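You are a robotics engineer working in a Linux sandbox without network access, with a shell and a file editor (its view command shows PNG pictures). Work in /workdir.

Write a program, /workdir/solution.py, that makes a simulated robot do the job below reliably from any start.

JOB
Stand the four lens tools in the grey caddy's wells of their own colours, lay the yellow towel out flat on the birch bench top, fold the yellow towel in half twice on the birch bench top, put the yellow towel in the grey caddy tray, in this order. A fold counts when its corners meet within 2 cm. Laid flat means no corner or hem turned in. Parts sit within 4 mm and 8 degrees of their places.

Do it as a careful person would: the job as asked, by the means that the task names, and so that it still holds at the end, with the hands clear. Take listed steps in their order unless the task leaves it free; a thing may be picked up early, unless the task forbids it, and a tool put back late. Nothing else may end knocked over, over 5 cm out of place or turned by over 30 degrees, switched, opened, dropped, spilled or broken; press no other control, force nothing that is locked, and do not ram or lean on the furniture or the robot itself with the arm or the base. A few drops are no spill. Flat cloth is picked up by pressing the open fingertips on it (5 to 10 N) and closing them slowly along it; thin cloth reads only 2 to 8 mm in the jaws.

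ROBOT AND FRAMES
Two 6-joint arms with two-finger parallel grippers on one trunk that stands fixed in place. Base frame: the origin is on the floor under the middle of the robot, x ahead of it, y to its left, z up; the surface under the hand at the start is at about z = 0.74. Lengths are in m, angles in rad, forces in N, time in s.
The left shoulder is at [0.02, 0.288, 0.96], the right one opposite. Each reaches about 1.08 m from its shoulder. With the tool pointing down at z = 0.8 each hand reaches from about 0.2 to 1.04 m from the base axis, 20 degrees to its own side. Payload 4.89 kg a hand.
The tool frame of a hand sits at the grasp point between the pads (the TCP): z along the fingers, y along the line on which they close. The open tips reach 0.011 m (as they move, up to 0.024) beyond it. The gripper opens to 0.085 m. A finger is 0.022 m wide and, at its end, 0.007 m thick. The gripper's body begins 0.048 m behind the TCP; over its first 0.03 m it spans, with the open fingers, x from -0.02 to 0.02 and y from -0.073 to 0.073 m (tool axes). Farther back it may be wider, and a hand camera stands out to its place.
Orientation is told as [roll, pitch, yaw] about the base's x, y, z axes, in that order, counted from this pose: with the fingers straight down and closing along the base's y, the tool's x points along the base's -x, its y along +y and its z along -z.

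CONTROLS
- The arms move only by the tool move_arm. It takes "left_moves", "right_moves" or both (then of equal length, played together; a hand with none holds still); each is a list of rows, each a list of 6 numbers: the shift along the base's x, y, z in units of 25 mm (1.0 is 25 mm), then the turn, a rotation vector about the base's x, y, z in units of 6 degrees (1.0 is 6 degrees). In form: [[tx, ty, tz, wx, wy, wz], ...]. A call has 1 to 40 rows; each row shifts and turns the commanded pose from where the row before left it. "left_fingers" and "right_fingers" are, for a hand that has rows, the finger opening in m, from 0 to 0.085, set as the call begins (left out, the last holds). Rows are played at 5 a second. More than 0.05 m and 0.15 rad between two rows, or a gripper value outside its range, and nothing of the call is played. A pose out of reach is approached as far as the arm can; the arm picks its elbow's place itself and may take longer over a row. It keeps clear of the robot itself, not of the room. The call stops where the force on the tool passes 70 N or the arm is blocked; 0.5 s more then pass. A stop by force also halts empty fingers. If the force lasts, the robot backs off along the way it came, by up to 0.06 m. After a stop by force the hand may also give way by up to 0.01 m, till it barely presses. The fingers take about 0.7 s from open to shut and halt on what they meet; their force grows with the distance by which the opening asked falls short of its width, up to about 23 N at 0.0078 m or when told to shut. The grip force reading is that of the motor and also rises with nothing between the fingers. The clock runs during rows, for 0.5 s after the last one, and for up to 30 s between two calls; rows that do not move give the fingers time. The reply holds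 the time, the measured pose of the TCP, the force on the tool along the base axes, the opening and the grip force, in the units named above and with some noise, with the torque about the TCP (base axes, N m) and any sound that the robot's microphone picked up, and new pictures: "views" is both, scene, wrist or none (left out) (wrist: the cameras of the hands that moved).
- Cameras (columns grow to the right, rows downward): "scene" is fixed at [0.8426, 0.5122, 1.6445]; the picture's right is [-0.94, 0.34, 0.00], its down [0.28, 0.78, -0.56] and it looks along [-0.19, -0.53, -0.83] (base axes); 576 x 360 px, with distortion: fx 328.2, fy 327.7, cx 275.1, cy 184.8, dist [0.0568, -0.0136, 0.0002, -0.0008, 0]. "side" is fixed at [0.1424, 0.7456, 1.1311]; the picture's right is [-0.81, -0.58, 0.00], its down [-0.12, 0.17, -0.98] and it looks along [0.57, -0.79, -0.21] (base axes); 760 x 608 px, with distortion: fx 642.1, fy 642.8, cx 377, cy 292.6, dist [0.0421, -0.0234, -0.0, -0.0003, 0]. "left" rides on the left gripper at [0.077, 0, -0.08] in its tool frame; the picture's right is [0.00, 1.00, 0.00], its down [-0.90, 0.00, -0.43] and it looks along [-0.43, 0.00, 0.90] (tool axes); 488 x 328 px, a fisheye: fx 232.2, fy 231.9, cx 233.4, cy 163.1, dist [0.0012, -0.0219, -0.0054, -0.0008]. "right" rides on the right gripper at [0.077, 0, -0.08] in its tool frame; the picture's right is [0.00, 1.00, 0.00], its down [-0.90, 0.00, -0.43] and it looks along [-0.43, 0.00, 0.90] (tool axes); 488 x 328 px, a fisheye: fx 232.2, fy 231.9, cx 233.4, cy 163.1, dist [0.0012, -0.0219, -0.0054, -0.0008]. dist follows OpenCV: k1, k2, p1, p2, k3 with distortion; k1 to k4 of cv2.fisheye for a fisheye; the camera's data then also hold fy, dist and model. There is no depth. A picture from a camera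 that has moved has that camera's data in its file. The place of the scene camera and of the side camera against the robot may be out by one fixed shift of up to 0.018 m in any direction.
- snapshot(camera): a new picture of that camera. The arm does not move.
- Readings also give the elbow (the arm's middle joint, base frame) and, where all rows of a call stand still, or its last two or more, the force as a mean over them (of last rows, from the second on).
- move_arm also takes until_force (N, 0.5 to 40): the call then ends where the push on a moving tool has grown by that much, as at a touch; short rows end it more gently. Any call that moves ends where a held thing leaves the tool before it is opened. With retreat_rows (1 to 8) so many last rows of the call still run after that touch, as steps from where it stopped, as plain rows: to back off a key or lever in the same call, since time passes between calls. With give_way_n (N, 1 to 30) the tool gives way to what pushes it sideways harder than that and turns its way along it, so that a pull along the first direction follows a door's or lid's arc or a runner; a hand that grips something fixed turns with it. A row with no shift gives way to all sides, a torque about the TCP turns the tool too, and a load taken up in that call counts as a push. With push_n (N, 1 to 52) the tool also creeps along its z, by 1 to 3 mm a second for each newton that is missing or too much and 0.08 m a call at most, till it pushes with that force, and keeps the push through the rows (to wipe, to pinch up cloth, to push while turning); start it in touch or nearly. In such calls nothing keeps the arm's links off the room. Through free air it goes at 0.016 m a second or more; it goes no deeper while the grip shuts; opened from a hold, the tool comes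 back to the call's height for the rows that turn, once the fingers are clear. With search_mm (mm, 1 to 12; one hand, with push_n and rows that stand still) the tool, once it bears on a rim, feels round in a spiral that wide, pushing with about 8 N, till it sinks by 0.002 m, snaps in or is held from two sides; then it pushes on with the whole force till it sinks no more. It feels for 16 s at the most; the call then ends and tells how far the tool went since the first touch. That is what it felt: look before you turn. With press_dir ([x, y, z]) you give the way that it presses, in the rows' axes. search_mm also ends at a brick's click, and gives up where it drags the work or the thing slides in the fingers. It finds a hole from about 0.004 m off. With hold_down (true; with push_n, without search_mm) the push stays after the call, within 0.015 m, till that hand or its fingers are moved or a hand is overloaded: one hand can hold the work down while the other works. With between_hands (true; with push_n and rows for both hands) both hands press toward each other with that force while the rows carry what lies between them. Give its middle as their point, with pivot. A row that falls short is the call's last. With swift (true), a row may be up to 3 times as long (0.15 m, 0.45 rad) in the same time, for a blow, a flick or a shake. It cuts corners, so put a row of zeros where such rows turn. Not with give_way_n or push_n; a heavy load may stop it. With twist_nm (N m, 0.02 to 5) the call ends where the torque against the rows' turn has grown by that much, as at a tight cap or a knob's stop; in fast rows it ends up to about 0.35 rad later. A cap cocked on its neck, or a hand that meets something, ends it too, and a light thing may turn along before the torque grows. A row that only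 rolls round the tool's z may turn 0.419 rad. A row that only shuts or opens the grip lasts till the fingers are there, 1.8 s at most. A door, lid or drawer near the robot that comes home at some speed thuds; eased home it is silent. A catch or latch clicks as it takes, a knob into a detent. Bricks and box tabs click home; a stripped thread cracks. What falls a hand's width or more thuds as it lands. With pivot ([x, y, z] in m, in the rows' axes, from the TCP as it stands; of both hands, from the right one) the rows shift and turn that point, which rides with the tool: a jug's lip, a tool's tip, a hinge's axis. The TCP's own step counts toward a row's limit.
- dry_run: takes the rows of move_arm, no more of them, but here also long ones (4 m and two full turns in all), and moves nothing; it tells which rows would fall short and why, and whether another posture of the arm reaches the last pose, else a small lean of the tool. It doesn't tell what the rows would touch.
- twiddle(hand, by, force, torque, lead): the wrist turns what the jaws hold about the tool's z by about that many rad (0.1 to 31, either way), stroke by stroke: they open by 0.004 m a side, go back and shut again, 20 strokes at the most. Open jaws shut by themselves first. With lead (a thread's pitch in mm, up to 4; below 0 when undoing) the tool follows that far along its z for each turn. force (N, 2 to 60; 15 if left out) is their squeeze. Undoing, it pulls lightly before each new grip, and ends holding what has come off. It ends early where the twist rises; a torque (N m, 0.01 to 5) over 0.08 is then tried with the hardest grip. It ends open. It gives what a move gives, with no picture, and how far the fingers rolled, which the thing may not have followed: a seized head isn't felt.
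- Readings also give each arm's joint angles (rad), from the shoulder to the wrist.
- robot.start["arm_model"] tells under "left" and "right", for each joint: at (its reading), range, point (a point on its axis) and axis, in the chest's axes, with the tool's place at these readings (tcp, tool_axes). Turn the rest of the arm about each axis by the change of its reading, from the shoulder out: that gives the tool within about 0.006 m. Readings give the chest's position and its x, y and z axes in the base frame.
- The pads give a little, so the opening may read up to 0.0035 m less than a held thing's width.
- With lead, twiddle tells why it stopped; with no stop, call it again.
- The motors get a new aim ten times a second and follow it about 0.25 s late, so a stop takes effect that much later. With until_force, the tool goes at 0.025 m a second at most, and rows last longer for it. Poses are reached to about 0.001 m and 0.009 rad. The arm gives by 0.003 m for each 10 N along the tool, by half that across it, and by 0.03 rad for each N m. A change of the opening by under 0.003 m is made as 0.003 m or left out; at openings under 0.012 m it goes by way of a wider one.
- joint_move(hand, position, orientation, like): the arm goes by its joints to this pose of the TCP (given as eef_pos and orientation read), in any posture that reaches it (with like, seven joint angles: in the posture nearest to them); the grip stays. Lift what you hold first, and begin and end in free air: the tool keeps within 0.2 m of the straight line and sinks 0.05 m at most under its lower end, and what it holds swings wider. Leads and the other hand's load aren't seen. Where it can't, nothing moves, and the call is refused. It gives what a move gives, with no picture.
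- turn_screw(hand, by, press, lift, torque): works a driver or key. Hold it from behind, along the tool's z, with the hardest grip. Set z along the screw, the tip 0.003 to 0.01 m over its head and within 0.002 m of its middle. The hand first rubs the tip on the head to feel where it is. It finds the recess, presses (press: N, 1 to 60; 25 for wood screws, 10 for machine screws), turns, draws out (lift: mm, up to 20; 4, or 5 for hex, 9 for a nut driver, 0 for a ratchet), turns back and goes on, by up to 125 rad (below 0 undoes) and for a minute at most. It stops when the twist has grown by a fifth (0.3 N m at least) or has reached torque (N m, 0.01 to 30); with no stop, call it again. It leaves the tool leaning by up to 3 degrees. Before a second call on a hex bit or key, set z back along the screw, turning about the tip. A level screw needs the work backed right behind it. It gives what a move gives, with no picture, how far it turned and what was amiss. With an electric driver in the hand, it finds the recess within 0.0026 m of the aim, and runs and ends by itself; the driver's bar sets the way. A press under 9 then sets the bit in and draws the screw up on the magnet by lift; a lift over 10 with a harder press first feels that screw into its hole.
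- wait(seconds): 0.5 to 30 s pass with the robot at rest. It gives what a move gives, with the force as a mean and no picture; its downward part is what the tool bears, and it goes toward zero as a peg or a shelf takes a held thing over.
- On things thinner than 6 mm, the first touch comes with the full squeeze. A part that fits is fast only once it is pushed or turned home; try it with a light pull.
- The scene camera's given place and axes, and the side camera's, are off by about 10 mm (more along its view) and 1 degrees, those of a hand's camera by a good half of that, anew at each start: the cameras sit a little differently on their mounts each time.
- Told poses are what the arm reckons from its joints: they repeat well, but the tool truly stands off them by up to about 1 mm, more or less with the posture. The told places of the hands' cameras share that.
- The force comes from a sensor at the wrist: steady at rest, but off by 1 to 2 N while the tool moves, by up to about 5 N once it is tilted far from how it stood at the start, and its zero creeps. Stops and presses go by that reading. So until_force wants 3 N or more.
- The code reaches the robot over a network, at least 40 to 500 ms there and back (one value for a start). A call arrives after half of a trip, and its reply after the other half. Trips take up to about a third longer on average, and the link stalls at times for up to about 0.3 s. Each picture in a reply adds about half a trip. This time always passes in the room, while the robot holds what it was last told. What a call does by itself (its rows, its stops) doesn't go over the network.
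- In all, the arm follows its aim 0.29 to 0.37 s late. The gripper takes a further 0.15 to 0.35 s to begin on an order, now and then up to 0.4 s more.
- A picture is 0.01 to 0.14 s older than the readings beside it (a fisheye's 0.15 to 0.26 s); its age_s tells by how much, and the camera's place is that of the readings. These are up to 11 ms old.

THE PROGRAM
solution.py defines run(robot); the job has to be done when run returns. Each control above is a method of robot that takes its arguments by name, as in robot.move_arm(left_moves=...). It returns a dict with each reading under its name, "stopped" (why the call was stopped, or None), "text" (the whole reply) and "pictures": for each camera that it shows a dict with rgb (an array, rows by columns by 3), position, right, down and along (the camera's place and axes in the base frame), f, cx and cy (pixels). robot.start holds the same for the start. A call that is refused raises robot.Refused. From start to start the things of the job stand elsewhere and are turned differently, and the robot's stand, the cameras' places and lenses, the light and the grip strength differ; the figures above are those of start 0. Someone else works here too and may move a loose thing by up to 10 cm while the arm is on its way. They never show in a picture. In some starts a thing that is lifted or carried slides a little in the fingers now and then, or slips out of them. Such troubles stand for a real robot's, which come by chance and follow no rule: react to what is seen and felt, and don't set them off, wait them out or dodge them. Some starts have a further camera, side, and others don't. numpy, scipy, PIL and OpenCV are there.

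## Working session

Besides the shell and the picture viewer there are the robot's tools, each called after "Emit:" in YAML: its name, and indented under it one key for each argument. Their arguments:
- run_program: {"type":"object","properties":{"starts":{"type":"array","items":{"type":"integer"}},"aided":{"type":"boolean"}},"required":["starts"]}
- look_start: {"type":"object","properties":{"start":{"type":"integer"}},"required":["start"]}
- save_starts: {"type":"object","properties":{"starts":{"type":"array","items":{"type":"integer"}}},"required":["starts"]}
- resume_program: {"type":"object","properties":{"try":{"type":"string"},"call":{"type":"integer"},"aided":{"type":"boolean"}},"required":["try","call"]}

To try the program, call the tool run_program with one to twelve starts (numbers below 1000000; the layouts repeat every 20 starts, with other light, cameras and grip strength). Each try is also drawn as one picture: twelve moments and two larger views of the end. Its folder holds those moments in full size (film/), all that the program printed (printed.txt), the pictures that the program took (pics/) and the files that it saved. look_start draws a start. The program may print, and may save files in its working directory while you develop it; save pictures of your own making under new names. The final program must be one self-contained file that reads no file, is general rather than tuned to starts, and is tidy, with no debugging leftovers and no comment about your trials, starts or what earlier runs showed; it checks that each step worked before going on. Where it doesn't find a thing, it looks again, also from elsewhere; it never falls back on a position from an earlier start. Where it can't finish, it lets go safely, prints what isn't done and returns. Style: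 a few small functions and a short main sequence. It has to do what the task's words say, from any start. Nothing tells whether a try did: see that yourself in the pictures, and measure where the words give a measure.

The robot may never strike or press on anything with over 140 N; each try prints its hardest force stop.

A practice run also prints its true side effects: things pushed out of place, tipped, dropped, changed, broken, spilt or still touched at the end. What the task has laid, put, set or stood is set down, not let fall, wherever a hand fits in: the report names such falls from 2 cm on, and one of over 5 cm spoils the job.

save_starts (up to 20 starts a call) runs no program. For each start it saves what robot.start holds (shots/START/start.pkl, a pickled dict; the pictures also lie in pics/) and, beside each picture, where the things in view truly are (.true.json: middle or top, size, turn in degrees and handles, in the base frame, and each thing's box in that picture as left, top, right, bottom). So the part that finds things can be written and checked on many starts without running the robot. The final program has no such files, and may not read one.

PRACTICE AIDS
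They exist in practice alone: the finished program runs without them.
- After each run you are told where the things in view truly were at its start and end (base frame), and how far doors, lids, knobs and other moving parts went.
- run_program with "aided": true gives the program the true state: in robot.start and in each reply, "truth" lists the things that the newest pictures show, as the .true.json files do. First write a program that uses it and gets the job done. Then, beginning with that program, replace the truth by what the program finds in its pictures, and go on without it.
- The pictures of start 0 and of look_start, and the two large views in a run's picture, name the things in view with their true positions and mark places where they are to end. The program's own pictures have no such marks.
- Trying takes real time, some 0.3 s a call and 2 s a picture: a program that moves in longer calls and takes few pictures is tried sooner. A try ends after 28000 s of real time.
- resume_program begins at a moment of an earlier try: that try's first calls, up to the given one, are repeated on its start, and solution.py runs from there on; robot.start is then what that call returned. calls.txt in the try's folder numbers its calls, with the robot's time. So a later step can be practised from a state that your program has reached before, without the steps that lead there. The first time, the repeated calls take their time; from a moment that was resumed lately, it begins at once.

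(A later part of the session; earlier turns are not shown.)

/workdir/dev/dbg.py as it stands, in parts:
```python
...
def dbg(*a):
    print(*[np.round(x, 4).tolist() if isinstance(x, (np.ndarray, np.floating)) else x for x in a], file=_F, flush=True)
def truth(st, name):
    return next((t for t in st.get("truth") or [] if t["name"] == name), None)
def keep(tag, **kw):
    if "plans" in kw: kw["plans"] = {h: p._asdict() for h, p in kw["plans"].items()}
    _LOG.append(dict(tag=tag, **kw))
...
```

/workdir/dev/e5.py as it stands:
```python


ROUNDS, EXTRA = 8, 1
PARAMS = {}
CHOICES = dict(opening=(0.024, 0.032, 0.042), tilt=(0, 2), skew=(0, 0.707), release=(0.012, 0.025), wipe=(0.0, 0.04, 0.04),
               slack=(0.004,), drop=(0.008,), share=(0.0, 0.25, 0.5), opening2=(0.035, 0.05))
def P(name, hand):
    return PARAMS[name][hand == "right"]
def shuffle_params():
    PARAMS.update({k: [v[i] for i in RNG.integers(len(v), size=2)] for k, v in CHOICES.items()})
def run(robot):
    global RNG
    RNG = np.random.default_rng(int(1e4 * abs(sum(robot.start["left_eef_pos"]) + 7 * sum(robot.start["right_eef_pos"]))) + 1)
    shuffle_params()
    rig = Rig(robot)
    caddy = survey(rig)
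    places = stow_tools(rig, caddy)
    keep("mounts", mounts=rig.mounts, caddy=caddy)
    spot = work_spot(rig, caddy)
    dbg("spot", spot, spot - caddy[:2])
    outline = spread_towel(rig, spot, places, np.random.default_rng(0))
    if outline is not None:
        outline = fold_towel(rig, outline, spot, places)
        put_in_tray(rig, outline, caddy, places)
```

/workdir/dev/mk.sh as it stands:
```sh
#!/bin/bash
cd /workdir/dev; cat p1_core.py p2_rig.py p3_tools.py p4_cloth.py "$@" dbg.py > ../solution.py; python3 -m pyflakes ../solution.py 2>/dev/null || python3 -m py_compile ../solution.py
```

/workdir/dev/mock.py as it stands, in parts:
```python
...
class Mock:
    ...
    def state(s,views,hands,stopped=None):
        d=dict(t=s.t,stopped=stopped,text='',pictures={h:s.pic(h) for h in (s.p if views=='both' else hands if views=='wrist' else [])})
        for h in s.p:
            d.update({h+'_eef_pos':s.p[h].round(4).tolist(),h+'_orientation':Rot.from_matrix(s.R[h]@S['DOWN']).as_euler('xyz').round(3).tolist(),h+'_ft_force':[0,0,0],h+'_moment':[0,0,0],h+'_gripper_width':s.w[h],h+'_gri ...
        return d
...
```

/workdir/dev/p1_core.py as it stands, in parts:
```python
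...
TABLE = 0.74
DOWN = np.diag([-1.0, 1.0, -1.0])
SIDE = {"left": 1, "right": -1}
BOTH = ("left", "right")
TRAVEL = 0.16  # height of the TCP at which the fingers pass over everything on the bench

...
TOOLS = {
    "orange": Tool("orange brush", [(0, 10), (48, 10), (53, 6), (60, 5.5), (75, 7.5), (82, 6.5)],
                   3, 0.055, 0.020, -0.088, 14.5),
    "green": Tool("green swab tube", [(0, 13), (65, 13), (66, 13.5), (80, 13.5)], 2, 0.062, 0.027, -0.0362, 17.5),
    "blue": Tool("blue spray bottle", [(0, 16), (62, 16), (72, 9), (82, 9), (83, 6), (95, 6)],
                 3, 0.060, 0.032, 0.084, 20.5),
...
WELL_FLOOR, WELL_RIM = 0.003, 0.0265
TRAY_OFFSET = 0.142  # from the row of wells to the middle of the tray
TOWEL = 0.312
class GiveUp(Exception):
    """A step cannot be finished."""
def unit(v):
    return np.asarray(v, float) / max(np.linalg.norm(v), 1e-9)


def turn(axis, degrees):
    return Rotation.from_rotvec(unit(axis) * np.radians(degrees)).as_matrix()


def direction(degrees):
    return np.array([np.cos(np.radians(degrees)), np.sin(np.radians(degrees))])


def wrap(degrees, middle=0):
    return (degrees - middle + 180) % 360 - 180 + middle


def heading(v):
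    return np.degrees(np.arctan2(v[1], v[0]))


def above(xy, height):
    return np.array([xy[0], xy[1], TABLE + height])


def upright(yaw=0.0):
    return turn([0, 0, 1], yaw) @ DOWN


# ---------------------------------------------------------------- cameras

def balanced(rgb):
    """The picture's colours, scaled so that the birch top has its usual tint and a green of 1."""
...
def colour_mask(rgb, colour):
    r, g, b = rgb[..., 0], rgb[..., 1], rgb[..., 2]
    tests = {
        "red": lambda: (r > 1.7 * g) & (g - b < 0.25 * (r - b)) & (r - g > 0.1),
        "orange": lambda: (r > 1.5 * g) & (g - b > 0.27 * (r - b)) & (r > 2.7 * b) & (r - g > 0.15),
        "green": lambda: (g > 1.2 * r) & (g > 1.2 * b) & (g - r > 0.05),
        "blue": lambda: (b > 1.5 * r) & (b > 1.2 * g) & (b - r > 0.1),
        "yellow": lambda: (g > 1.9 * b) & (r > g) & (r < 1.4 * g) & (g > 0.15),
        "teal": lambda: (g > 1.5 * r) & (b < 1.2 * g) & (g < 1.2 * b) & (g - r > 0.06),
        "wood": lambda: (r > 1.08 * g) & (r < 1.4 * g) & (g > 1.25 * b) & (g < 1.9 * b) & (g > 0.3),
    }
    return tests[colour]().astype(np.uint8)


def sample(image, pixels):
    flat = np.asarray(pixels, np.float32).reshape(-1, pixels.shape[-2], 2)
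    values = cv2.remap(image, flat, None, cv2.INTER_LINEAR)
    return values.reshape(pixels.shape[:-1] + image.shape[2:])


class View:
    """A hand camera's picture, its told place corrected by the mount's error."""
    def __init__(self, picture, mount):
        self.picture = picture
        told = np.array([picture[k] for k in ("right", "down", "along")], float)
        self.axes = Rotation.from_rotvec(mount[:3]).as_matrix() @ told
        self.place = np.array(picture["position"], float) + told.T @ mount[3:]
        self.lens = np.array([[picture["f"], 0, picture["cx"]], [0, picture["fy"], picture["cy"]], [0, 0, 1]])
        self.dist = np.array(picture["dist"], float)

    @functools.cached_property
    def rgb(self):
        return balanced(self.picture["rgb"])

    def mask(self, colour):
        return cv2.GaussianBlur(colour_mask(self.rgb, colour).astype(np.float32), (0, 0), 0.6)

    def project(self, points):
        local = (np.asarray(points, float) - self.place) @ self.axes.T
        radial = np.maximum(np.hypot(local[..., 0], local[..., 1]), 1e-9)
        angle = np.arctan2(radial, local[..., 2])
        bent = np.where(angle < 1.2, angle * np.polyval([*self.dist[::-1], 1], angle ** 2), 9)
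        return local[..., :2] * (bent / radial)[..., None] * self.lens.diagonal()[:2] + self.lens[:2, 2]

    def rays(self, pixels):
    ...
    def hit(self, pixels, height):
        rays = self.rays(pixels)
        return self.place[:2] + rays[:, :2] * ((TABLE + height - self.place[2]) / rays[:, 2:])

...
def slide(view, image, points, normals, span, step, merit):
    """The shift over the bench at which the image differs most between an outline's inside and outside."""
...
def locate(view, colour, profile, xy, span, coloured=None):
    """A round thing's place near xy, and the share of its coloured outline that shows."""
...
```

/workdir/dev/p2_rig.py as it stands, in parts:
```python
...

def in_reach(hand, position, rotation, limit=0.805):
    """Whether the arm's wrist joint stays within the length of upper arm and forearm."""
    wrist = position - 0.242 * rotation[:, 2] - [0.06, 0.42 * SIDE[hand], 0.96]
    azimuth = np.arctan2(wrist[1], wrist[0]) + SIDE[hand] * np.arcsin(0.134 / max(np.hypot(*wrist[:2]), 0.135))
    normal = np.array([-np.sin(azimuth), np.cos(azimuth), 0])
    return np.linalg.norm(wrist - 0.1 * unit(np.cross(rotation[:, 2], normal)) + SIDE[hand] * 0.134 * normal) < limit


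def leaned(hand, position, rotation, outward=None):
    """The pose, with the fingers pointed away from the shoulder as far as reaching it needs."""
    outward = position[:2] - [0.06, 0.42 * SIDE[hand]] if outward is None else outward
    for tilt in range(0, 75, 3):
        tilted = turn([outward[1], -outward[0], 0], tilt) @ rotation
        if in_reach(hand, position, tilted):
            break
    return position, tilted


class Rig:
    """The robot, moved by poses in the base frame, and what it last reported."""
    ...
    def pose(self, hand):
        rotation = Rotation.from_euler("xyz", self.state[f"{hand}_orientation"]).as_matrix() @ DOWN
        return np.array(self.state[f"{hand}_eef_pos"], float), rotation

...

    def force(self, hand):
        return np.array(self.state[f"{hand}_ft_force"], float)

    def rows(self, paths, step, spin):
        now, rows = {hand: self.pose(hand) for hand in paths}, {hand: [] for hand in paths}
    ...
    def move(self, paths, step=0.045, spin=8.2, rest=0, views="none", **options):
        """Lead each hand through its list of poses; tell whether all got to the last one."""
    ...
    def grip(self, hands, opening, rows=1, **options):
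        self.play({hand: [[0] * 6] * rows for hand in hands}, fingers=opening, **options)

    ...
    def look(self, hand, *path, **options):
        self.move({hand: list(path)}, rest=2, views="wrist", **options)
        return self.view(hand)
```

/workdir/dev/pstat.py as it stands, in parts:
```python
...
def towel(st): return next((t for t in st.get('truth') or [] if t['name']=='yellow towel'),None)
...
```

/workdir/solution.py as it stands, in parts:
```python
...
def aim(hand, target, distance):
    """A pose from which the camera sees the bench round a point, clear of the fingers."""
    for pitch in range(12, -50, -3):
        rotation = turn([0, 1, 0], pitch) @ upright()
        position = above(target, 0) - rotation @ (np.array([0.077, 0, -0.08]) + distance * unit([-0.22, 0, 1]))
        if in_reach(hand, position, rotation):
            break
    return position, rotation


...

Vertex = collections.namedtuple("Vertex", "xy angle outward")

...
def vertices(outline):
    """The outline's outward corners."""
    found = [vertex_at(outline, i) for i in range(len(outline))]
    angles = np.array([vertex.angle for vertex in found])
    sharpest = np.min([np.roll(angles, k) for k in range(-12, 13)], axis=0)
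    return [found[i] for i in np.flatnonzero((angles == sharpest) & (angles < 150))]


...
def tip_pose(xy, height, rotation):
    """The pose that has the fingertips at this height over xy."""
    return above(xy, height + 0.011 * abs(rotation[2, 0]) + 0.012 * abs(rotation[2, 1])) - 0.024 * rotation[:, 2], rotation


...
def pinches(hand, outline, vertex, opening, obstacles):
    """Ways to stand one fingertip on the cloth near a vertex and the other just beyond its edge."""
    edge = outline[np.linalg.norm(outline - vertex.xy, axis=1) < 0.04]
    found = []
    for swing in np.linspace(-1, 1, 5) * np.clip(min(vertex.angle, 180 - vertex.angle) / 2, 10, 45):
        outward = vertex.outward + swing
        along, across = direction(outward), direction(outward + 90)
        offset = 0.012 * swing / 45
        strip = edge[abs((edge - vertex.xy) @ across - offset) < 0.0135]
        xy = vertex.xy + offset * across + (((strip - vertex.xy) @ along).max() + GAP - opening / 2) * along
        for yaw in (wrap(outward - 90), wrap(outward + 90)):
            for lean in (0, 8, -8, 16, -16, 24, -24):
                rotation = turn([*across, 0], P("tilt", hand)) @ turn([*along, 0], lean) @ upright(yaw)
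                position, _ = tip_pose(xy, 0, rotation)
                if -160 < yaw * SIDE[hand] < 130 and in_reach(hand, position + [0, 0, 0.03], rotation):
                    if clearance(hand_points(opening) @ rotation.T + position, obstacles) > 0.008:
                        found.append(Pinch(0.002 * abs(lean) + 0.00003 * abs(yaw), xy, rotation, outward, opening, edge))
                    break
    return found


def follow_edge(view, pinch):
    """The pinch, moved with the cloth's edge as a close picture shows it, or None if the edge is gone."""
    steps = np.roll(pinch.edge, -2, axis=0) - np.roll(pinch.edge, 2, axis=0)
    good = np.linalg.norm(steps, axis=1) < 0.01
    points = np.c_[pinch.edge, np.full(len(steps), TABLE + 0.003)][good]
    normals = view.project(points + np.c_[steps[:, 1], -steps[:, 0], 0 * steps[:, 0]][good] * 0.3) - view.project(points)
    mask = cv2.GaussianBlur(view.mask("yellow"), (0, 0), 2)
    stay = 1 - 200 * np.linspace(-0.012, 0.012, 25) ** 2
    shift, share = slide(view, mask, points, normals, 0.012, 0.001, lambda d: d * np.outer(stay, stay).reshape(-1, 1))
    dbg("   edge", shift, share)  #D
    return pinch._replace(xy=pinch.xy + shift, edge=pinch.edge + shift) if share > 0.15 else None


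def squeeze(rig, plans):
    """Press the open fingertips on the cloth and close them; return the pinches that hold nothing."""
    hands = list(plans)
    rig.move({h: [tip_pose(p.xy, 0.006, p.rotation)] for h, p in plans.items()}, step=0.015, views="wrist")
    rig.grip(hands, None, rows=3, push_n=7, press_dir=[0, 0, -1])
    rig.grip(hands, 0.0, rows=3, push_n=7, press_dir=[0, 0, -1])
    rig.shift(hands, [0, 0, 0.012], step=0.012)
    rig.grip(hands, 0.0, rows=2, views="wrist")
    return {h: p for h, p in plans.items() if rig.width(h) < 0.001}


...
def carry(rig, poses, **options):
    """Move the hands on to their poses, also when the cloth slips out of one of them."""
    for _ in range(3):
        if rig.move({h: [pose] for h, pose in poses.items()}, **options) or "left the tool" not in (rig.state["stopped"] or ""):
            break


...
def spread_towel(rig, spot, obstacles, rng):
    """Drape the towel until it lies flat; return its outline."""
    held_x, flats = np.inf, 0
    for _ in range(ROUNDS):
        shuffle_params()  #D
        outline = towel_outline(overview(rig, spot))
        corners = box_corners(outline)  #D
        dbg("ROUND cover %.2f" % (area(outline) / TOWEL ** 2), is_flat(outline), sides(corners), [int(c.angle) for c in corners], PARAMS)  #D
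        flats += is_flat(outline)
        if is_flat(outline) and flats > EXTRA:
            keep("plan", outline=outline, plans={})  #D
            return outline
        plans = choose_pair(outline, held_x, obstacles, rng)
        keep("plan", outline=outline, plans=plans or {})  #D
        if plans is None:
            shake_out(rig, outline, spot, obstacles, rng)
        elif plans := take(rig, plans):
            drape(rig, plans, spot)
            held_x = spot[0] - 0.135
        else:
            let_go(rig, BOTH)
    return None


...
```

```bash
cd /workdir/dev; mkdir -p old/v8; cp p?_*.py e5.py old/v8/
python3 - <<'EOF'
s=open('p1_core.py').read()
s=s.replace('''def above(xy, height):
    return np.array([xy[0], xy[1], TABLE + height])
''','''def above(xy, height):
    return np.insert(np.asarray(xy, float)[..., :2], 2, TABLE + height, axis=-1)
''')
s=s.replace('''    return turn([0, 0, 1], yaw) @ DOWN
''','''    return turn([0, 0, 1], yaw) @ DOWN


def yaw_of(rotation):
    return heading([rotation[1, 1], -rotation[0, 1]])
''')
s=s.replace('''        "teal": lambda: (g > 1.5 * r) & (b < 1.2 * g) & (g < 1.2 * b) & (g - r > 0.06),
''','')
open('p1_core.py','w').write(s)

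s=open('p2_rig.py').read()
a=s.index('def in_reach'); b=s.index('def leaned')
s=s[:a]+'''def shoulder(hand):
    return np.array([0.06, 0.42 * SIDE[hand], 0.96])


def wrist_joints(hand, position, rotation):
    """The middles of the arm's last three joints, from the hand backward."""
    last = position - 0.242 * rotation[:, 2]
    reach = (last - shoulder(hand))[:2]
    azimuth = heading(reach) + SIDE[hand] * np.degrees(np.arcsin(0.134 / max(np.linalg.norm(reach), 0.135)))
    normal = np.r_[direction(azimuth + 90), 0]
    middle = last - 0.1 * unit(np.cross(rotation[:, 2], normal))
    return [last, middle, middle + SIDE[hand] * 0.134 * normal]


def in_reach(hand, position, rotation):
    return np.linalg.norm(wrist_joints(hand, position, rotation)[-1] - shoulder(hand)) < 0.805


def arms_apart(poses):
    """Whether the two hands, their cameras and their wrists keep clear of each other."""
    left, right = ([p - 0.07 * r[:, 2], p + r @ CAMERA, *wrist_joints(h, p, r)] for h, (p, r) in poses.items())
    return min(np.linalg.norm(a - b) for a in left for b in right) > 0.15


'''+s[b:]
s=s.replace('''position[:2] - [0.06, 0.42 * SIDE[hand]] if outward''','''position - shoulder(hand) if outward''')
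s=s.replace('''    def force(self, hand):
        return np.array(self.state[f"{hand}_ft_force"], float)

''','''    def holding(self, hand):
        return self.width(hand) > 0.001 and self.state[f"{hand}_gripper_force"] > 8

''')
open('p2_rig.py','w').write(s)
s=open('p1_core.py').read()
s=s.replace('''TRAVEL = 0.16''','''CAMERA = np.array([0.077, 0, -0.08])  # in the tool frame
TRAVEL = 0.16''')
open('p1_core.py','w').write(s)
EOF
cat > p3_tools.py <<'EOF'


# ---------------------------------------------------------------- caddy

def well_place(caddy, colour):
    """The caddy is (x, y, angle): the middle of its row of wells and the direction toward its tray."""
    return caddy[:2] + TOOLS[colour].well_offset * np.array([-np.sin(caddy[2]), np.cos(caddy[2])])


class Bench:
    """What was last seen on the bench: the caddy, the tools in and out of it, and the free work spot."""

    def __init__(self, caddy):
        self.caddy, self.stowed, self.loose, self.spot = caddy, set(), {}, caddy[:2] + [0.055, 0.34]

    def places(self):
        return {**self.loose, **{colour: well_place(self.caddy, colour) for colour in self.stowed}}

    def tray(self):
        angle = np.degrees(self.caddy[2])
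        return self.caddy[:2] + TRAY_OFFSET * direction(angle), angle


def see_well(view, colour, xy, span):
    radius = TOOLS[colour].well_radius
    return locate(view, colour, [(1000 * WELL_FLOOR, radius), (1000 * WELL_RIM, radius)], xy, span)


def foot_height(view, colour, xy, expected):
    """The height of the foot of a tool upright over xy, from where its colour ends; nan if it does not show."""
    top, radius = np.array(TOOLS[colour].profile[TOOLS[colour].coloured - 1]) / 1000
    heights = expected + np.arange(0.036, -0.046, -0.001)
    line = np.array([above(xy + radius * unit(view.place[:2] - xy), height + top) for height in heights])
    steps = np.correlate(sample(view.mask(colour), view.project(line)), np.r_[np.full(25, -1 / 25), np.full(7, 1 / 7)])
    return heights[24 + steps.argmax()] if steps.max() > 0.6 else np.nan


def match_caddy(view):
    """The caddy's pose from at least three coloured patches spaced like its wells."""
    blobs = {colour: view.blobs(colour, 0.018) for colour in TOOLS}
    best, best_score = None, 2.0
    for a, b in itertools.combinations(TOOLS, 2):
        apart = TOOLS[b].well_offset - TOOLS[a].well_offset
        for p, q in itertools.product(blobs[a], blobs[b]):
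            if abs(np.linalg.norm(q - p) / abs(apart) - 1) < 0.15:
                along = unit((q - p) / apart)
                caddy = np.r_[p - TOOLS[a].well_offset * along, np.arctan2(-along[0], along[1])]
                misses = [min([np.linalg.norm(xy - well_place(caddy, c)) for xy in blobs[c]] + [1]) for c in TOOLS]
                score = sum(max(0, 1 - miss / 0.015) for miss in misses)
                if score > best_score:
                    best, best_score = caddy, score
    return best


def find_caddy(rig, *first):
    for xy in (*first, (0.68, -0.25), (0.78, -0.3), (0.6, -0.1), (0.6, -0.45), (0.75, -0.05), (0.5, -0.25)):
        caddy = match_caddy(rig.look("right", leaned("right", above(xy, 0.24), upright())))
        if caddy is not None:
            return caddy
    raise GiveUp("the caddy was not found")


def calibrate(rig, hand, caddy, stations):
    """Fit the hand camera's mount and the caddy's pose to views of the empty wells; tell if they agree."""
    pictures = [rig.look(hand, leaned(hand, above(caddy[:2] + offset, height), upright(yaw))).picture
                for offset, height, yaw in stations]

    def misfit(x):
        views = [View(picture, x[:6]) for picture in pictures]
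        errors = [views[i].project(above(well_place(x[6:], colour), 0.016)) - pixel for i, colour, pixel in seen]
        return np.r_[np.ravel(errors), 20 * x[:3], 30 * x[3:6], (1 if hand == "right" else 1000) * (x[6:] - caddy)]

    fit = np.r_[rig.mounts[hand], caddy]
    for span in (0.028, 0.004):
        seen = []
        for (i, picture), colour in itertools.product(enumerate(pictures), TOOLS):
            view = View(picture, fit[:6])
            xy, share = see_well(view, colour, well_place(fit[6:], colour), span)
            if share > 0.7:
                seen.append((i, colour, view.project(above(xy, 0.016))))
        fit = least_squares(misfit, fit, loss="soft_l1" if span > 0.01 else "cauchy", f_scale=0.5, x_scale=0.01).x
    dbg("calibrated", hand, len(seen), fit, np.median(abs(misfit(fit)[:-9])), abs(misfit(fit)[:-9]).max())  #D
    if len({i for i, _, _ in seen}) < len(stations) or np.median(abs(misfit(fit))) > 0.5:
        return None
    rig.mounts[hand] = fit[:6]
    return fit[6:]


def survey(rig):
    """Find the caddy and calibrate both hand cameras on its wells."""
    for _ in range(4):
        caddy = calibrate(rig, "right", find_caddy(rig), [((0.06, 0), 0.14, 0), ((0, 0.02), 0.16, -70),
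                                                          ((0.05, 0), 0.25, 0), ((0, -0.02), 0.16, 80)])
        if caddy is not None:
            park(rig, "right")
            agreed = calibrate(rig, "left", caddy, [((0.06, 0.14), 0.22, 0), ((0.02, 0.1), 0.15, -45),
                                                    ((0.02, 0.08), 0.16, -100)])
            park(rig, "left")
            if agreed is not None:
                return Bench(caddy)
    raise GiveUp("the caddy's wells were not seen clearly")


def inspect_caddy(rig, bench):
    """Look again where the caddy stands and which tools are down in their wells."""
    rough = find_caddy(rig, bench.caddy[:2] + [0.06, 0])
    view = rig.look("right", (above(rough[:2] - [0.05, 0], TRAVEL), upright()))
    seen = {colour: see_well(view, colour, well_place(rough, colour), 0.02)[0] for colour in TOOLS}
    fit = least_squares(lambda caddy: np.ravel([well_place(caddy, c) - xy for c, xy in seen.items()]), rough,
                        loss="soft_l1", f_scale=0.0005).x
    dbg("inspect", rough - bench.caddy, fit - bench.caddy)  #D
    bench.caddy = fit
    feet = {colour: foot_height(view, colour, well_place(fit, colour), 0.008) for colour in TOOLS}
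    dbg("   feet", np.array(list(feet.values())))  #D
    bench.stowed = {colour for colour, foot in feet.items() if abs(foot - WELL_FLOOR) < 0.011}


def park(rig, hand):
    here, rotation = rig.pose(hand)
    path = [leaned(hand, above(here, TRAVEL), rotation)] if here[2] < TABLE + TRAVEL - 0.01 else []
    rig.move({hand: path + [(above([0.5, 0.48 * SIDE[hand]], 0.27), upright())]})


# ---------------------------------------------------------------- lens tools

@functools.cache
def hand_points(opening):
    """Points on the fingers, the gripper's body and the camera, in the tool frame."""
    half = opening / 2
    boxes = [((-0.011, 0.011), (half, half + 0.009), (0.0, 0.024)), ((-0.011, 0.011), (half, half + 0.015), (-0.02, 0.0)),
             ((-0.018, 0.018), (half, half + 0.032), (-0.05, -0.02)), ((-0.02, 0.02), (0, 0.068), (-0.078, -0.048)),
             ((-0.055, 0.1), (0, 0.02), (-0.1, -0.072)), ((-0.04, 0.04), (0, 0.045), (-0.12, -0.078))]
    points = np.vstack([list(itertools.product(*[np.linspace(a, b, int((b - a) / 0.008) + 2) for a, b in box]))
                        for box in boxes])
    return np.vstack([points, points * [1, -1, 1]])


def clearance(points, places):
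    """The least distance from any of the points to the tools standing at these places."""
    least = 0.1
    for colour, xy in places.items():
        profile = np.array(TOOLS[colour].profile) / 1000 + [WELL_FLOOR, 0]
        heights = points[:, 2] - TABLE
        aside = np.linalg.norm(points[:, :2] - xy, axis=1) - np.interp(heights, *profile.T)
        least = min(least, np.hypot(np.maximum(aside, 0), np.maximum(heights - profile[-1, 0], 0)).min())
    return least


def free_yaw(position, opening, others, liked):
    """The turn of the hand, near the one liked, that keeps it clear of the other tools on its way down."""
    points = hand_points(opening)
    return max(range(-105, 121, 15), key=lambda yaw: min(
        clearance(points @ upright(yaw).T + position, others), 0.012) - 0.00002 * abs(yaw - liked))


def see_tool(view, colour, xy, span):
    tool = TOOLS[colour]
    return locate(view, colour, tool.profile, xy, span, tool.profile[:tool.coloured])


def spot_tool(view, colour, caddy):
    """The best sighting of a tool anywhere but at its well: (place, share of its outline seen)."""
    well = view.hit(view.project(above(well_place(caddy, colour), 0.016)), 0.035)[0]
    sightings = [see_tool(view, colour, xy, 0.022) for xy in view.blobs(colour, 0.035) if np.linalg.norm(xy - well) > 0.02]
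    sightings = [s for s in sightings if np.linalg.norm(s[0] - well_place(caddy, colour)) > 0.025]
    return max(sightings, key=lambda s: s[1], default=(None, 0))


def find_tools(rig, bench):
    """Look round the caddy for the tools that are not in it."""
    best = {colour: (None, 0.25) for colour in TOOLS if colour not in bench.stowed}
    for i, offset in enumerate(((-0.1, -0.08), (-0.1, 0.12), (-0.1, 0.3), (0.08, 0.2), (0.08, -0.05), (-0.05, -0.2))):
        view = rig.look("right", leaned("right", above(bench.caddy[:2] + offset, 0.2), upright()))
        best = {colour: max(best[colour], spot_tool(view, colour, bench.caddy), key=lambda s: s[1]) for colour in best}
        if i > 0 and all(xy is not None for xy, _ in best.values()):
            break
    dbg("tools", best)  #D
    bench.loose = {colour: xy for colour, (xy, _) in best.items() if xy is not None}


def anything_moved(view, bench):
    sightings = {colour: spot_tool(view, colour, bench.caddy) for colour in bench.loose}
    return any(share > 0.4 and np.linalg.norm(xy - bench.loose[c]) > 0.015 for c, (xy, share) in sightings.items())


def release_tool(rig, colour):
    rig.grip(["right"], TOOLS[colour].grip_width + 0.014)
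    position, rotation = rig.pose("right")
    rig.move({"right": [(above(position, max(TRAVEL, position[2] - TABLE)), rotation)]})


def pick_tool(rig, bench, colour):
    """Take the tool from above; tell whether it is in the hand."""
    tool, xy = TOOLS[colour], bench.loose.pop(colour)
    opening = tool.grip_width + 0.016
    rotation = upright(free_yaw(above(xy, tool.grip_height), opening, bench.places(), 0))
    view = rig.look("right", (above(xy, TRAVEL - 0.015), rotation), fingers=opening)
    xy, share = see_tool(view, colour, xy, 0.012)
    dbg("pick", colour, yaw_of(rotation), xy, share, anything_moved(view, bench))  #D
    if share < 0.17 or anything_moved(view, bench):
        return False
    rig.move({"right": [(above(xy, TRAVEL - 0.02), rotation)]})
    if rig.move({"right": [(above(xy, tool.grip_height), rotation)]}, step=0.005, until_force=6):
        rig.grip(["right"], 0.0, views="wrist")
        if abs(rig.width("right") - tool.grip_width) < 0.008:
            return True
    release_tool(rig, colour)
    return False


def carry_tool(rig, colour, goal, yaw, others):
    """Carry the tool over the others, with room for it to slide in the fingers; return the view from there."""
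    tool, (here, rotation) = TOOLS[colour], rig.pose("right")
    rings = [(r / 1000 * np.cos(a), r / 1000 * np.sin(a), tool.grip_height - z / 1000 + slide)
             for z, r in tool.profile for a in np.arange(0, 6.28, 0.4) for slide in (0, 0.015, 0.03)]
    points = np.vstack([hand_points(tool.grip_width), rings])
    for height in tool.grip_height + np.arange(0.062, 0.16, 0.012):
        if all(clearance(points @ upright(angle).T + above(xy, height), others) > 0.006
               for *xy, angle in np.linspace([*here[:2], yaw_of(rotation)], [*goal, yaw], 25)):
            break
    dbg("carry", colour, yaw, height - tool.grip_height)  #D
    rig.move({"right": [(above(here, height), rotation)]}, step=0.03)
    return rig.look("right", (above(goal, height), upright(yaw)), step=0.03)


def touch_down(rig, colour, xy):
    """Lower the held tool over xy until it touches; return the height of its foot."""
    here, rotation = rig.pose("right")
    rotation, grip_height = upright(yaw_of(rotation)), TOOLS[colour].grip_height
    rig.move({"right": [(above(xy, here[2] - TABLE), rotation)]}, step=0.02)
    rig.move({"right": [(above(xy, grip_height - 0.003), rotation)]}, step=0.0045, until_force=4, views="wrist")
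    expected = rig.pose("right")[0][2] - TABLE - grip_height
    seen = foot_height(rig.view("right"), colour, xy, expected)
    dbg("   touch", expected, seen)  #D
    return np.fmin(seen, expected)


def lower_into(rig, colour, well):
    """Lower the held tool into its well, feeling round for the opening where its foot meets the rim."""
    axes = rig.pose("right")[1][:2, :2]
    for offset in sorted(itertools.product(range(-2, 3), range(-1, 2)), key=lambda o: (o[0] - 0.1) ** 2 + 3 * o[1] ** 2):
        if not rig.holding("right"):
            return False
        if touch_down(rig, colour, well + 0.002 * axes @ offset) < WELL_RIM / 2:
            return True
        rig.shift(["right"], [0, 0, 0.004])
    return False


def place_tool(rig, bench, colour):
    """Stand the held tool in its well, or else back where it was; tell whether it is in the well."""
    (origin, rotation), well = rig.pose("right"), well_place(bench.caddy, colour)
    tool = TOOLS[colour]
    yaw = free_yaw(above(well, tool.grip_height + WELL_FLOOR), tool.grip_width + 0.014, bench.places(), yaw_of(rotation))
    xy, share = see_well(carry_tool(rig, colour, well + 0.035 * direction(yaw), yaw, bench.places()), colour, well, 0.012)
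    dbg("   well", xy - well, share)  #D
    if share > 0.7 and lower_into(rig, colour, xy):
        bench.stowed.add(colour)
    elif rig.holding("right"):
        carry_tool(rig, colour, origin[:2], yaw_of(rotation), bench.places())
        touch_down(rig, colour, origin[:2])
    release_tool(rig, colour)
    return colour in bench.stowed


def stow_tools(rig, bench):
    for _ in range(8):
        find_tools(rig, bench)
        for colour in list(bench.loose):
            if not (pick_tool(rig, bench, colour) and place_tool(rig, bench, colour)):
                break
        inspect_caddy(rig, bench)
        if len(bench.stowed) == len(TOOLS):
            return
    raise GiveUp("not in its well: " + ", ".join(TOOLS[c].name for c in TOOLS if c not in bench.stowed))
EOF
cat > p4_cloth.py <<'EOF'


# ---------------------------------------------------------------- seeing the towel

def aim(hand, target, distance):
    """A pose from which the camera sees the bench round a point, clear of the fingers."""
    for pitch in range(12, -50, -3):
        rotation = turn([0, 1, 0], pitch) @ upright()
        position = above(target, 0) - rotation @ (CAMERA + distance * unit([-0.22, 0, 1]))
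        if in_reach(hand, position, rotation):
            break
    return position, rotation


def overview(rig, xy, distance):
    """The left camera's view of the bench round a point, with the right hand out of the way."""
    aside = above([xy[0] - 0.15, min(xy[1] - 0.38, -0.25)], 0.28), upright()
    rig.move({"left": [aim("left", xy, distance)], "right": [aside]}, rest=2, views="wrist", fingers=0.085)
    return rig.view("left")


def bare(view, points):
    """Whether nothing but wood or the towel shows at these points."""
    return sample(view.clear, view.project(points))


def work_spot(view, bench):
    """The middle of the bare patch beside the caddy, nearest the robot, that best takes the spread towel."""
    grid = np.stack(np.meshgrid(*[np.arange(-0.4, 0.4, 0.005)] * 2, indexing="ij"), axis=-1) + bench.spot
    free = bare(view, above(grid, 0)).astype(np.float32)
    free[abs(grid - bench.tray()[0] + [0.03, 0]).max(axis=2) < 0.12] = 0
    tight, wide = (cv2.blur(free, size, borderType=cv2.BORDER_CONSTANT) for size in ((71, 77), (101, 77)))
    score = tight + 0.2 * cv2.blur(wide, (21, 1)) - 0.3 * grid[..., 0]
    return grid[np.unravel_index(score.argmax(), score.shape)]


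def towel_outline(view, height=0.003):
    """The towel's outline at this height: points 2 mm apart, anticlockwise, or None."""
    rgb = cv2.resize(view.rgb, None, fx=3, fy=3, interpolation=cv2.INTER_LINEAR)
    mask = cv2.morphologyEx(colour_mask(rgb, "yellow"), cv2.MORPH_CLOSE, np.ones((5, 5)))
    contour = max(cv2.findContours(mask, cv2.RETR_EXTERNAL, cv2.CHAIN_APPROX_NONE)[0], key=cv2.contourArea, default=[])
    if len(contour) < 200:
        return None
    points = view.hit((contour[::3, 0] - 1) / 3, height)
    if cv2.contourArea(points.astype(np.float32), True) < 0:
        points = points[::-1]
    points = np.vstack([points, points[:1]])
    length = np.r_[0, np.cumsum(np.linalg.norm(np.diff(points, axis=0), axis=1))]
    return np.column_stack([np.interp(np.arange(0, length[-1], 0.002), length, p) for p in points.T])


def find_towel(rig, xy, distance):
    """A view centred on the towel, sought first round xy, and its outline."""
    for offset in ((0, 0), (0, -0.25), (0, 0.25), (0.15, 0)):
        view = overview(rig, xy + offset, distance if offset == (0, 0) else 0.55)
        outline = towel_outline(view)
        if outline is not None and np.linalg.norm(middle(outline) - xy - offset) > 0.08:
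            view = overview(rig, middle(outline), distance)
            outline = towel_outline(view)
        if outline is not None:
            return view, outline
    raise GiveUp("the towel was not found")


def middle(outline):
    return (outline.max(axis=0) + outline.min(axis=0)) / 2


def cover(outline):
    """The share of the spread towel's area that the outline holds."""
    return cv2.contourArea(outline.astype(np.float32)) / TOWEL ** 2


Vertex = collections.namedtuple("Vertex", "xy angle outward")


def vertices(outline):
    """The outline's outward corners."""
    ahead, behind = (heading((np.roll(outline, k, axis=0) - outline).T) for k in (-16, 16))
    angles = (behind - ahead) % 360
    sharpest = np.min([np.roll(angles, k) for k in range(-12, 13)], axis=0)
    return [Vertex(outline[i], angles[i], ahead[i] + angles[i] / 2 + 180)
            for i in np.flatnonzero((angles == sharpest) & (angles < 150))]


def quadrangle(outline):
    """Where four straight edges fitted to the outline meet: far left, far right, near right, near left."""
    box = cv2.boxPoints(cv2.minAreaRect(outline.astype(np.float32)))
    box = box[np.argsort((90 - heading((box - box.mean(axis=0)).T)) % 360)]
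    ends, lines = [np.linalg.norm(outline - corner, axis=1).argmin() for corner in box], []
    for start, end in zip(np.roll(ends, -1), ends):
        edge = np.roll(outline, -start, axis=0)[:max((end - start) % len(outline), 8)]
        edge = edge[len(edge) // 8:-(len(edge) // 8)]
        normal = np.linalg.svd(edge - edge.mean(axis=0))[2][1]
        lines.append([*normal, -normal @ edge.mean(axis=0)])
    meets = np.cross(np.roll(lines, 1, axis=0), lines)
    return meets[:, :2] / (meets[:, 2:] + 1e-12)


def measure(outline):
    """The lengths of the far, right, near and left edge, and how far the outline falls short of each corner."""
    corners = quadrangle(outline)
    return (np.linalg.norm(corners - np.roll(corners, -1, axis=0), axis=1),
            np.linalg.norm(outline - corners[:, None], axis=2).min(axis=1))


def is_flat(outline):
    sides, gaps = measure(outline)
    return cover(outline) > 0.96 and sides.min() > 0.97 * TOWEL and gaps.max() < 0.011


# ---------------------------------------------------------------- pinching the towel

Pinch = collections.namedtuple("Pinch", "cost xy rotation outward opening force edge")


def tip_pose(xy, height, rotation):
    """The pose that has the fingertips at this height over xy."""
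    return above(xy, height + 0.011 * abs(rotation[2, 0]) + 0.012 * abs(rotation[2, 1])) - 0.024 * rotation[:, 2], rotation


def level_grip(hand, xy, yaw):
    """The least leaning turn of the hand that reaches xy with both fingertips on the bench, or None."""
    for lean in sorted(range(-32, 33, 4), key=abs):
        rotation = turn([*direction(yaw + 90), 0], lean) @ upright(yaw)
        if -160 < yaw * SIDE[hand] < 130 and in_reach(hand, *tip_pose(xy, 0.03, rotation)):
            return rotation
    return None


def carry_pose(hand, xy, height, yaw, outward=None):
    rotation = level_grip(hand, xy, yaw) if height < 0.05 else None
    if rotation is None:
        rotation = leaned(hand, above(xy, height + 0.03), upright(yaw), outward)[1]
    return tip_pose(xy, height, rotation)


def pinch_at(hand, outline, xy, yaw, outward, opening, force=7):
    """The pinch that closes on xy with the hand turned so, or None where it is out of reach."""
    rotation, distances = level_grip(hand, xy, yaw), np.linalg.norm(outline - xy, axis=1)
    if rotation is None:
        return None
    cost = 0.002 * np.degrees(np.arccos(-rotation[2, 2].clip(-1, 1))) + 0.00003 * abs(yaw)
    return Pinch(cost, xy, rotation, outward, opening, force, outline[distances < distances.min() + 0.035])


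def has_room(pinch, view, bench):
    points = hand_points(pinch.opening + 0.006) @ pinch.rotation.T + tip_pose(pinch.xy, 0, pinch.rotation)[0]
    return bare(view, above(points[points[:, 2] < TABLE + 0.015], 0)).all() and clearance(points, bench.places()) > 0.008


def edge_pinches(hand, view, outline, vertex, bench):
    """Ways to stand one fingertip on the cloth near a vertex and the other just beyond its edge."""
    opening, found = 0.042, []
    gap = P("gap", hand) if cover(outline) > 0.9 and vertex.angle < 105 else 0.004
    near = outline[np.linalg.norm(outline - vertex.xy, axis=1) < 0.04] - vertex.xy
    for swing in np.linspace(-1, 1, 5) * np.clip(min(vertex.angle, 180 - vertex.angle) / 2, 10, 45):
        along, across = direction(vertex.outward + swing), direction(vertex.outward + swing + 90)
        offset = 0.012 * swing / 45
        reach = (near[abs(near @ across - offset) < 0.0135] @ along).max() + gap - opening / 2
        for yaw in wrap(heading(along) + np.array([-90, 90])):
            pinch = pinch_at(hand, outline, vertex.xy + offset * across + reach * along, yaw, heading(along), opening)
            if pinch and has_room(pinch, view, bench):
                found.append(pinch._replace(cost=pinch.cost + 0.0004 * abs(swing),
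                                            rotation=turn([*across, 0], 2 if gap > 0 else 0) @ pinch.rotation))
    return found


def follow_edge(view, pinch):
    """The pinch, moved with the cloth's edge as a close picture shows it, or None if the edge is gone."""
    steps = np.roll(pinch.edge, -2, axis=0) - np.roll(pinch.edge, 2, axis=0)
    good = np.linalg.norm(steps, axis=1) < 0.01
    points = above(pinch.edge[good], 0.003)
    normals = view.project(points + 0.3 * np.cross(above(steps[good], -TABLE), [0, 0, 1])) - view.project(points)
    mask = cv2.GaussianBlur(view.mask("yellow"), (0, 0), 2)
    stay = 1 - 200 * np.linspace(-0.012, 0.012, 25) ** 2
    shift, share = slide(view, mask, points, normals, 0.012, 0.001, lambda d: d * np.outer(stay, stay).reshape(-1, 1))
    dbg("   edge", shift, share)  #D
    shift *= np.linalg.norm(np.ptp(pinch.edge, axis=0)) < 0.15 and np.linalg.norm(np.ptp(steps[good], axis=0)) > 0.006
    return pinch._replace(xy=pinch.xy + shift, edge=pinch.edge + shift) if share > 0.1 else None


def squeeze(rig, plans):
    """Press the open fingertips on the cloth and close them; return the pinches that hold nothing."""
    hands, press = list(plans), dict(rows=3, push_n=max(p.force for p in plans.values()), press_dir=[0, 0, -1])
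    rig.move({h: [tip_pose(p.xy, 0.006, p.rotation)] for h, p in plans.items()}, step=0.01, until_force=12, views="wrist")
    rig.grip(hands, None, **press)
    rig.grip(hands, 0.0, **press)
    rig.shift(hands, [0, 0, 0.012], step=0.012)
    rig.grip(hands, 0.0, rows=2, views="wrist")
    return {h: p for h, p in plans.items() if not rig.holding(h)}


def take(rig, plans):
    """Pinch the cloth as planned; return the pinches made, or None with the hands open and clear."""
    path = {h: [leaned(h, above(p.xy, 0.17), p.rotation), tip_pose(p.xy, 0.05, p.rotation)] for h, p in plans.items()}
    made = {}
    for attempt in range(3):
        if not rig.move(path, fingers={h: p.opening for h, p in plans.items()}, rest=2, views="wrist"):
            break
        plans = {h: follow_edge(rig.view(h), p) or (p if attempt else None) for h, p in plans.items()}
        if None in plans.values():
            break
        made.update(plans)
        keep("pinch", plans=dict(plans), params=dict(PARAMS), attempt=attempt)  #D
        missed = squeeze(rig, plans)
        dbg("PINCH", attempt, *["%s o%.3f w%.4f/%.0f" % (h, p.opening, rig.width(h), rig.state[h + "_gripper_force"]) for h, p in plans.items()])  #D
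        if not missed:
            return made
        plans = {h: p._replace(opening=min(p.opening + 0.014, 0.084), xy=p.xy - 0.007 * direction(p.outward))
                 for h, p in missed.items()}
        path = {h: [tip_pose(p.xy, 0.05, p.rotation)] for h, p in plans.items()}
    return let_go(rig, list(made or plans))


def carry(rig, poses, **options):
    """Move the hands on to their poses, also when the cloth slips out of one of them."""
    for _ in range(3):
        if rig.move({h: [pose] for h, pose in poses.items()}, **options) or "left the tool" not in (rig.state["stopped"] or ""):
            break


def let_go(rig, hands, strokes=None, opening=0.04, **options):
    """Open the hands and lift them; with strokes, smooth the pinched cloth down on the way."""
    if strokes:
        rig.move({h: [(rig.pose(h)[0] + [*strokes[h], 0], rig.pose(h)[1])] for h in hands}, step=0.01, fingers=opening, views="wrist", **options)
    else:
        rig.grip(hands, opening)
    rig.move({h: [leaned(h, above(rig.pose(h)[0], max(TRAVEL, rig.pose(h)[0][2] - TABLE)), rig.pose(h)[1])] for h in hands}, views="wrist")


class Pair:
    """Both hands, carrying the towel stretched between two pinches."""

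    def __init__(self, rig, pinches):
        self.rig, self.pinches = rig, pinches
        chord = pinches["left"].xy - pinches["right"].xy
        self.start, self.half = pinches["right"].xy + chord / 2, np.linalg.norm(chord) / 2
        self.skew = wrap(heading(chord) - 90)

    def poses(self, xy, height, skew=0):
        return {h: carry_pose(h, xy + SIDE[h] * self.half * direction(90 + skew), height,
                              yaw_of(self.pinches[h].rotation) + skew - self.skew, [1, 0]) for h in BOTH}

    def go(self, xy, height, skew=0, **options):
        """Carry the towel there; tell whether both hands still hold it."""
        carry(self.rig, self.poses(xy, height, skew), **options)
        return all(self.rig.holding(h) for h in BOTH)

    def stretch(self):
        poses = {h: self.rig.pose(h) for h in BOTH}
        self.rig.move({h: [(p + [0, SIDE[h] * (0.21 - self.half), 0], r)] for h, (p, r) in poses.items()},
                      step=0.005, until_force=3, views="both")
        self.half += (self.rig.pose("left")[0] - self.rig.pose("right")[0] - poses["left"][0] + poses["right"][0])[1] / 2 - 0.003


# ---------------------------------------------------------------- spreading the towel

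def choose_pair(view, outline, bench, trailing, rng):
    """A pinch for each hand at the two vertices most like the ends of one hem, best on the side that trailed."""
    tips = vertices(outline)
    ways = {(h, i): edge_pinches(h, view, outline, v, bench) for h in BOTH for i, v in enumerate(tips)}
    weight = trailing * (0.3 if cover(outline) < 0.9 else 0.08)
    costs = [0.0015 * min(abs(v.angle - 88), 40 if v.angle < 88 else 90) - weight * v.xy[0] + 0.015 * rng.random() for v in tips]
    options = []
    for (i, p), (j, q) in itertools.permutations(enumerate(tips), 2):
        length, skew = np.linalg.norm(p.xy - q.xy), wrap(heading(p.xy - q.xy) - 90)
        if length > 0.15 and abs(skew) < 100:
            aside = (outline - q.xy) @ direction(skew)
            cost = costs[i] + costs[j] + 0.6 * abs(length - TOWEL) + 0.6 * min(aside.max(), -aside.min()) + 0.0002 * abs(skew)
            options += [(cost + a.cost + b.cost, {"left": a, "right": b}) for a in ways["left", i] for b in ways["right", j]]
    for _, plans in sorted(options, key=lambda option: option[0]):
        carried = Pair(None, plans).poses(bench.spot, 0.16)
        if (arms_apart({h: tip_pose(p.xy, 0, p.rotation) for h, p in plans.items()}) and arms_apart(carried)
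                and all(-150 < SIDE[h] * yaw_of(rotation) < 120 for h, (_, rotation) in carried.items())):
            return plans
    return None


def lay_down(rig, hand, spot):
    """Hang the towel from one hand and lay it lengthwise on the work spot."""
    other = BOTH[hand == "left"]
    park(rig, other)
    here, rotation = rig.pose(hand)
    for xy, height in ((here, 0.4), (spot + [0.12, 0], 0.42), (spot - [0.135, 0], 0.02)):
        carry(rig, {hand: carry_pose(hand, xy, height, yaw_of(rotation))})
    let_go(rig, [hand])


def shake_out(rig, view, outline, bench, rng):
    """Bring the towel to the work spot with one hand, by a tip of it or else by its middle."""
    ways = [(way.cost + 0.0005 * v.angle, h, way) for v in vertices(outline) for h in BOTH
            for way in edge_pinches(h, view, outline, v, bench)]
    centre = max(outline[::8] * 0.3 + 0.7 * middle(outline),
                 key=lambda xy: cv2.pointPolygonTest(outline.astype(np.float32), tuple(xy), True))
    for hand, yaw in itertools.product(BOTH, range(-90, 91, 30)):
        way = pinch_at(hand, outline, centre, yaw, yaw, 0.06)
        if way and clearance(hand_points(0.06) @ way.rotation.T + above(centre, 0.024), bench.places()) > 0.008:
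            ways.append((way.cost + 0.1, hand, way))
    if not ways:
        raise GiveUp("the towel lies out of reach")
    _, hand, way = min(ways, key=lambda option: option[0] + 0.05 * rng.random())
    keep("plan", outline=outline, plans={hand: way})  #D
    park(rig, BOTH[hand == "left"])
    if take(rig, {hand: way}):
        lay_down(rig, hand, bench.spot)


def drape(rig, pair, spot, way):
    """Lift the towel by two points, draw it taut and lay it down away from the robot (way 1) or toward it (-1)."""
    ahead = np.array([way, 0])
    pair.half -= 0.005
    if pair.go((pair.start + spot) / 2, 0.16, pair.skew / 2) and pair.go(spot - [0.03, 0], 0.35):
        pair.stretch()
        run_up = next((x for x in np.arange(P("sweep", "left"), 0, -0.01)
                       if all(r[2, 2] < -0.65 for _, r in pair.poses(spot - x * ahead, 0.33).values())), 0)
        dbg("   way", way, "run-up", run_up, "half", pair.half)  #D
        if all(map(rig.holding, BOTH)) and pair.go(spot - run_up * ahead, 0.34, rest=2):
            pair.go(spot - run_up * ahead, 0.3)
            pair.go(spot + 0.1 * ahead, 0.04, step=0.03)
            pair.go(spot + 0.135 * ahead, P("height", "left"), step=0.015, views="wrist")
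            strokes = {h: P("wipe", h) * direction(90 * SIDE[h] - 45 * SIDE[h] * way) for h in BOTH}
            return let_go(rig, BOTH, strokes, P("release", "left"), **(dict(push_n=P("press", "left"), press_dir=[0, 0, -1]) if P("press", "left") else {}))
    holders = [h for h in BOTH if rig.holding(h)]
    return lay_down(rig, holders[0], spot) if holders else let_go(rig, BOTH)


def spread_towel(rig, bench, rng):
    """Drape the towel, in turns away from the robot and toward it, until it lies flat; return its outline."""
    way, misses = -1, 0
    for _ in range(ROUNDS):
        shuffle_params()  #D
        view, outline = find_towel(rig, bench.spot, 0.52)
        bench.spot = work_spot(view, bench)
        dbg("ROUND cover %.2f" % cover(outline), is_flat(outline), *measure(outline), bench.spot - bench.caddy[:2], PARAMS)  #D
        keep("round", outline=outline, params=dict(PARAMS), way=-way)  #D
        if is_flat(outline) and np.linalg.norm(middle(outline) - bench.spot) < 0.06:
            keep("plan", outline=outline, plans={})  #D
            return outline
        check_time(rig)  #D
        plans = choose_pair(view, outline, bench, -way, rng) if misses < 3 else None
        if plans is None:
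            shake_out(rig, view, outline, bench, rng)
            way, misses = -1, 0
            continue
        keep("plan", outline=outline, plans=plans)  #D
        if pinches := take(rig, plans):
            way, misses = -way, 0
            drape(rig, Pair(rig, pinches), bench.spot, way)
        else:
            misses += 1
    raise GiveUp("the towel could not be laid flat")


# ---------------------------------------------------------------- folding the towel

def first_fold(rig, bench, outline):
    """Lift the towel by the middles of its side hems and lay it down doubled; return its outline if that went well."""
    far_left, far_right, near_right, near_left = quadrangle(outline)
    share = 0.5 + P("bias1", "left") / TOWEL
    ends = {"left": near_left + share * (far_left - near_left), "right": near_right + share * (far_right - near_right)}
    across = heading(ends["left"] - ends["right"])
    plans = {h: pinch_at(h, outline, ends[h] - SIDE[h] * 0.018 * direction(across), across - 90 - 90 * SIDE[h],
                         across - 90 + 90 * SIDE[h], 0.045) for h in BOTH}
    pinches = None not in plans.values() and take(rig, plans)
    if not pinches:
        return None
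    pair, goal = Pair(rig, pinches), np.array([bench.spot[0] + 0.07, bench.spot[1]])
    pair.go(pair.start, 0.17, pair.skew, step=0.02, views="wrist")
    for offset, height in ((0.08, 0.165), (-0.06, 0.03), (-0.085, 0.008)):
        pair.go(goal + [offset, 0], height, step=0.02, views="wrist")
    let_go(rig, BOTH, {h: np.array([-P("wipe1", "left"), 0]) for h in BOTH}, 0.025)
    _, outline = find_towel(rig, goal, 0.4)
    sides, gaps = measure(outline)
    dbg("FOLD1", sides, gaps, spread(rig, 1), PARAMS)  #D
    keep("fold", stage=1, outline=outline, params=dict(PARAMS))  #D
    return outline if abs(sides / TOWEL - [1, 0.5, 1, 0.5]).max() < 0.06 else None


def second_fold(rig, bench, outline):
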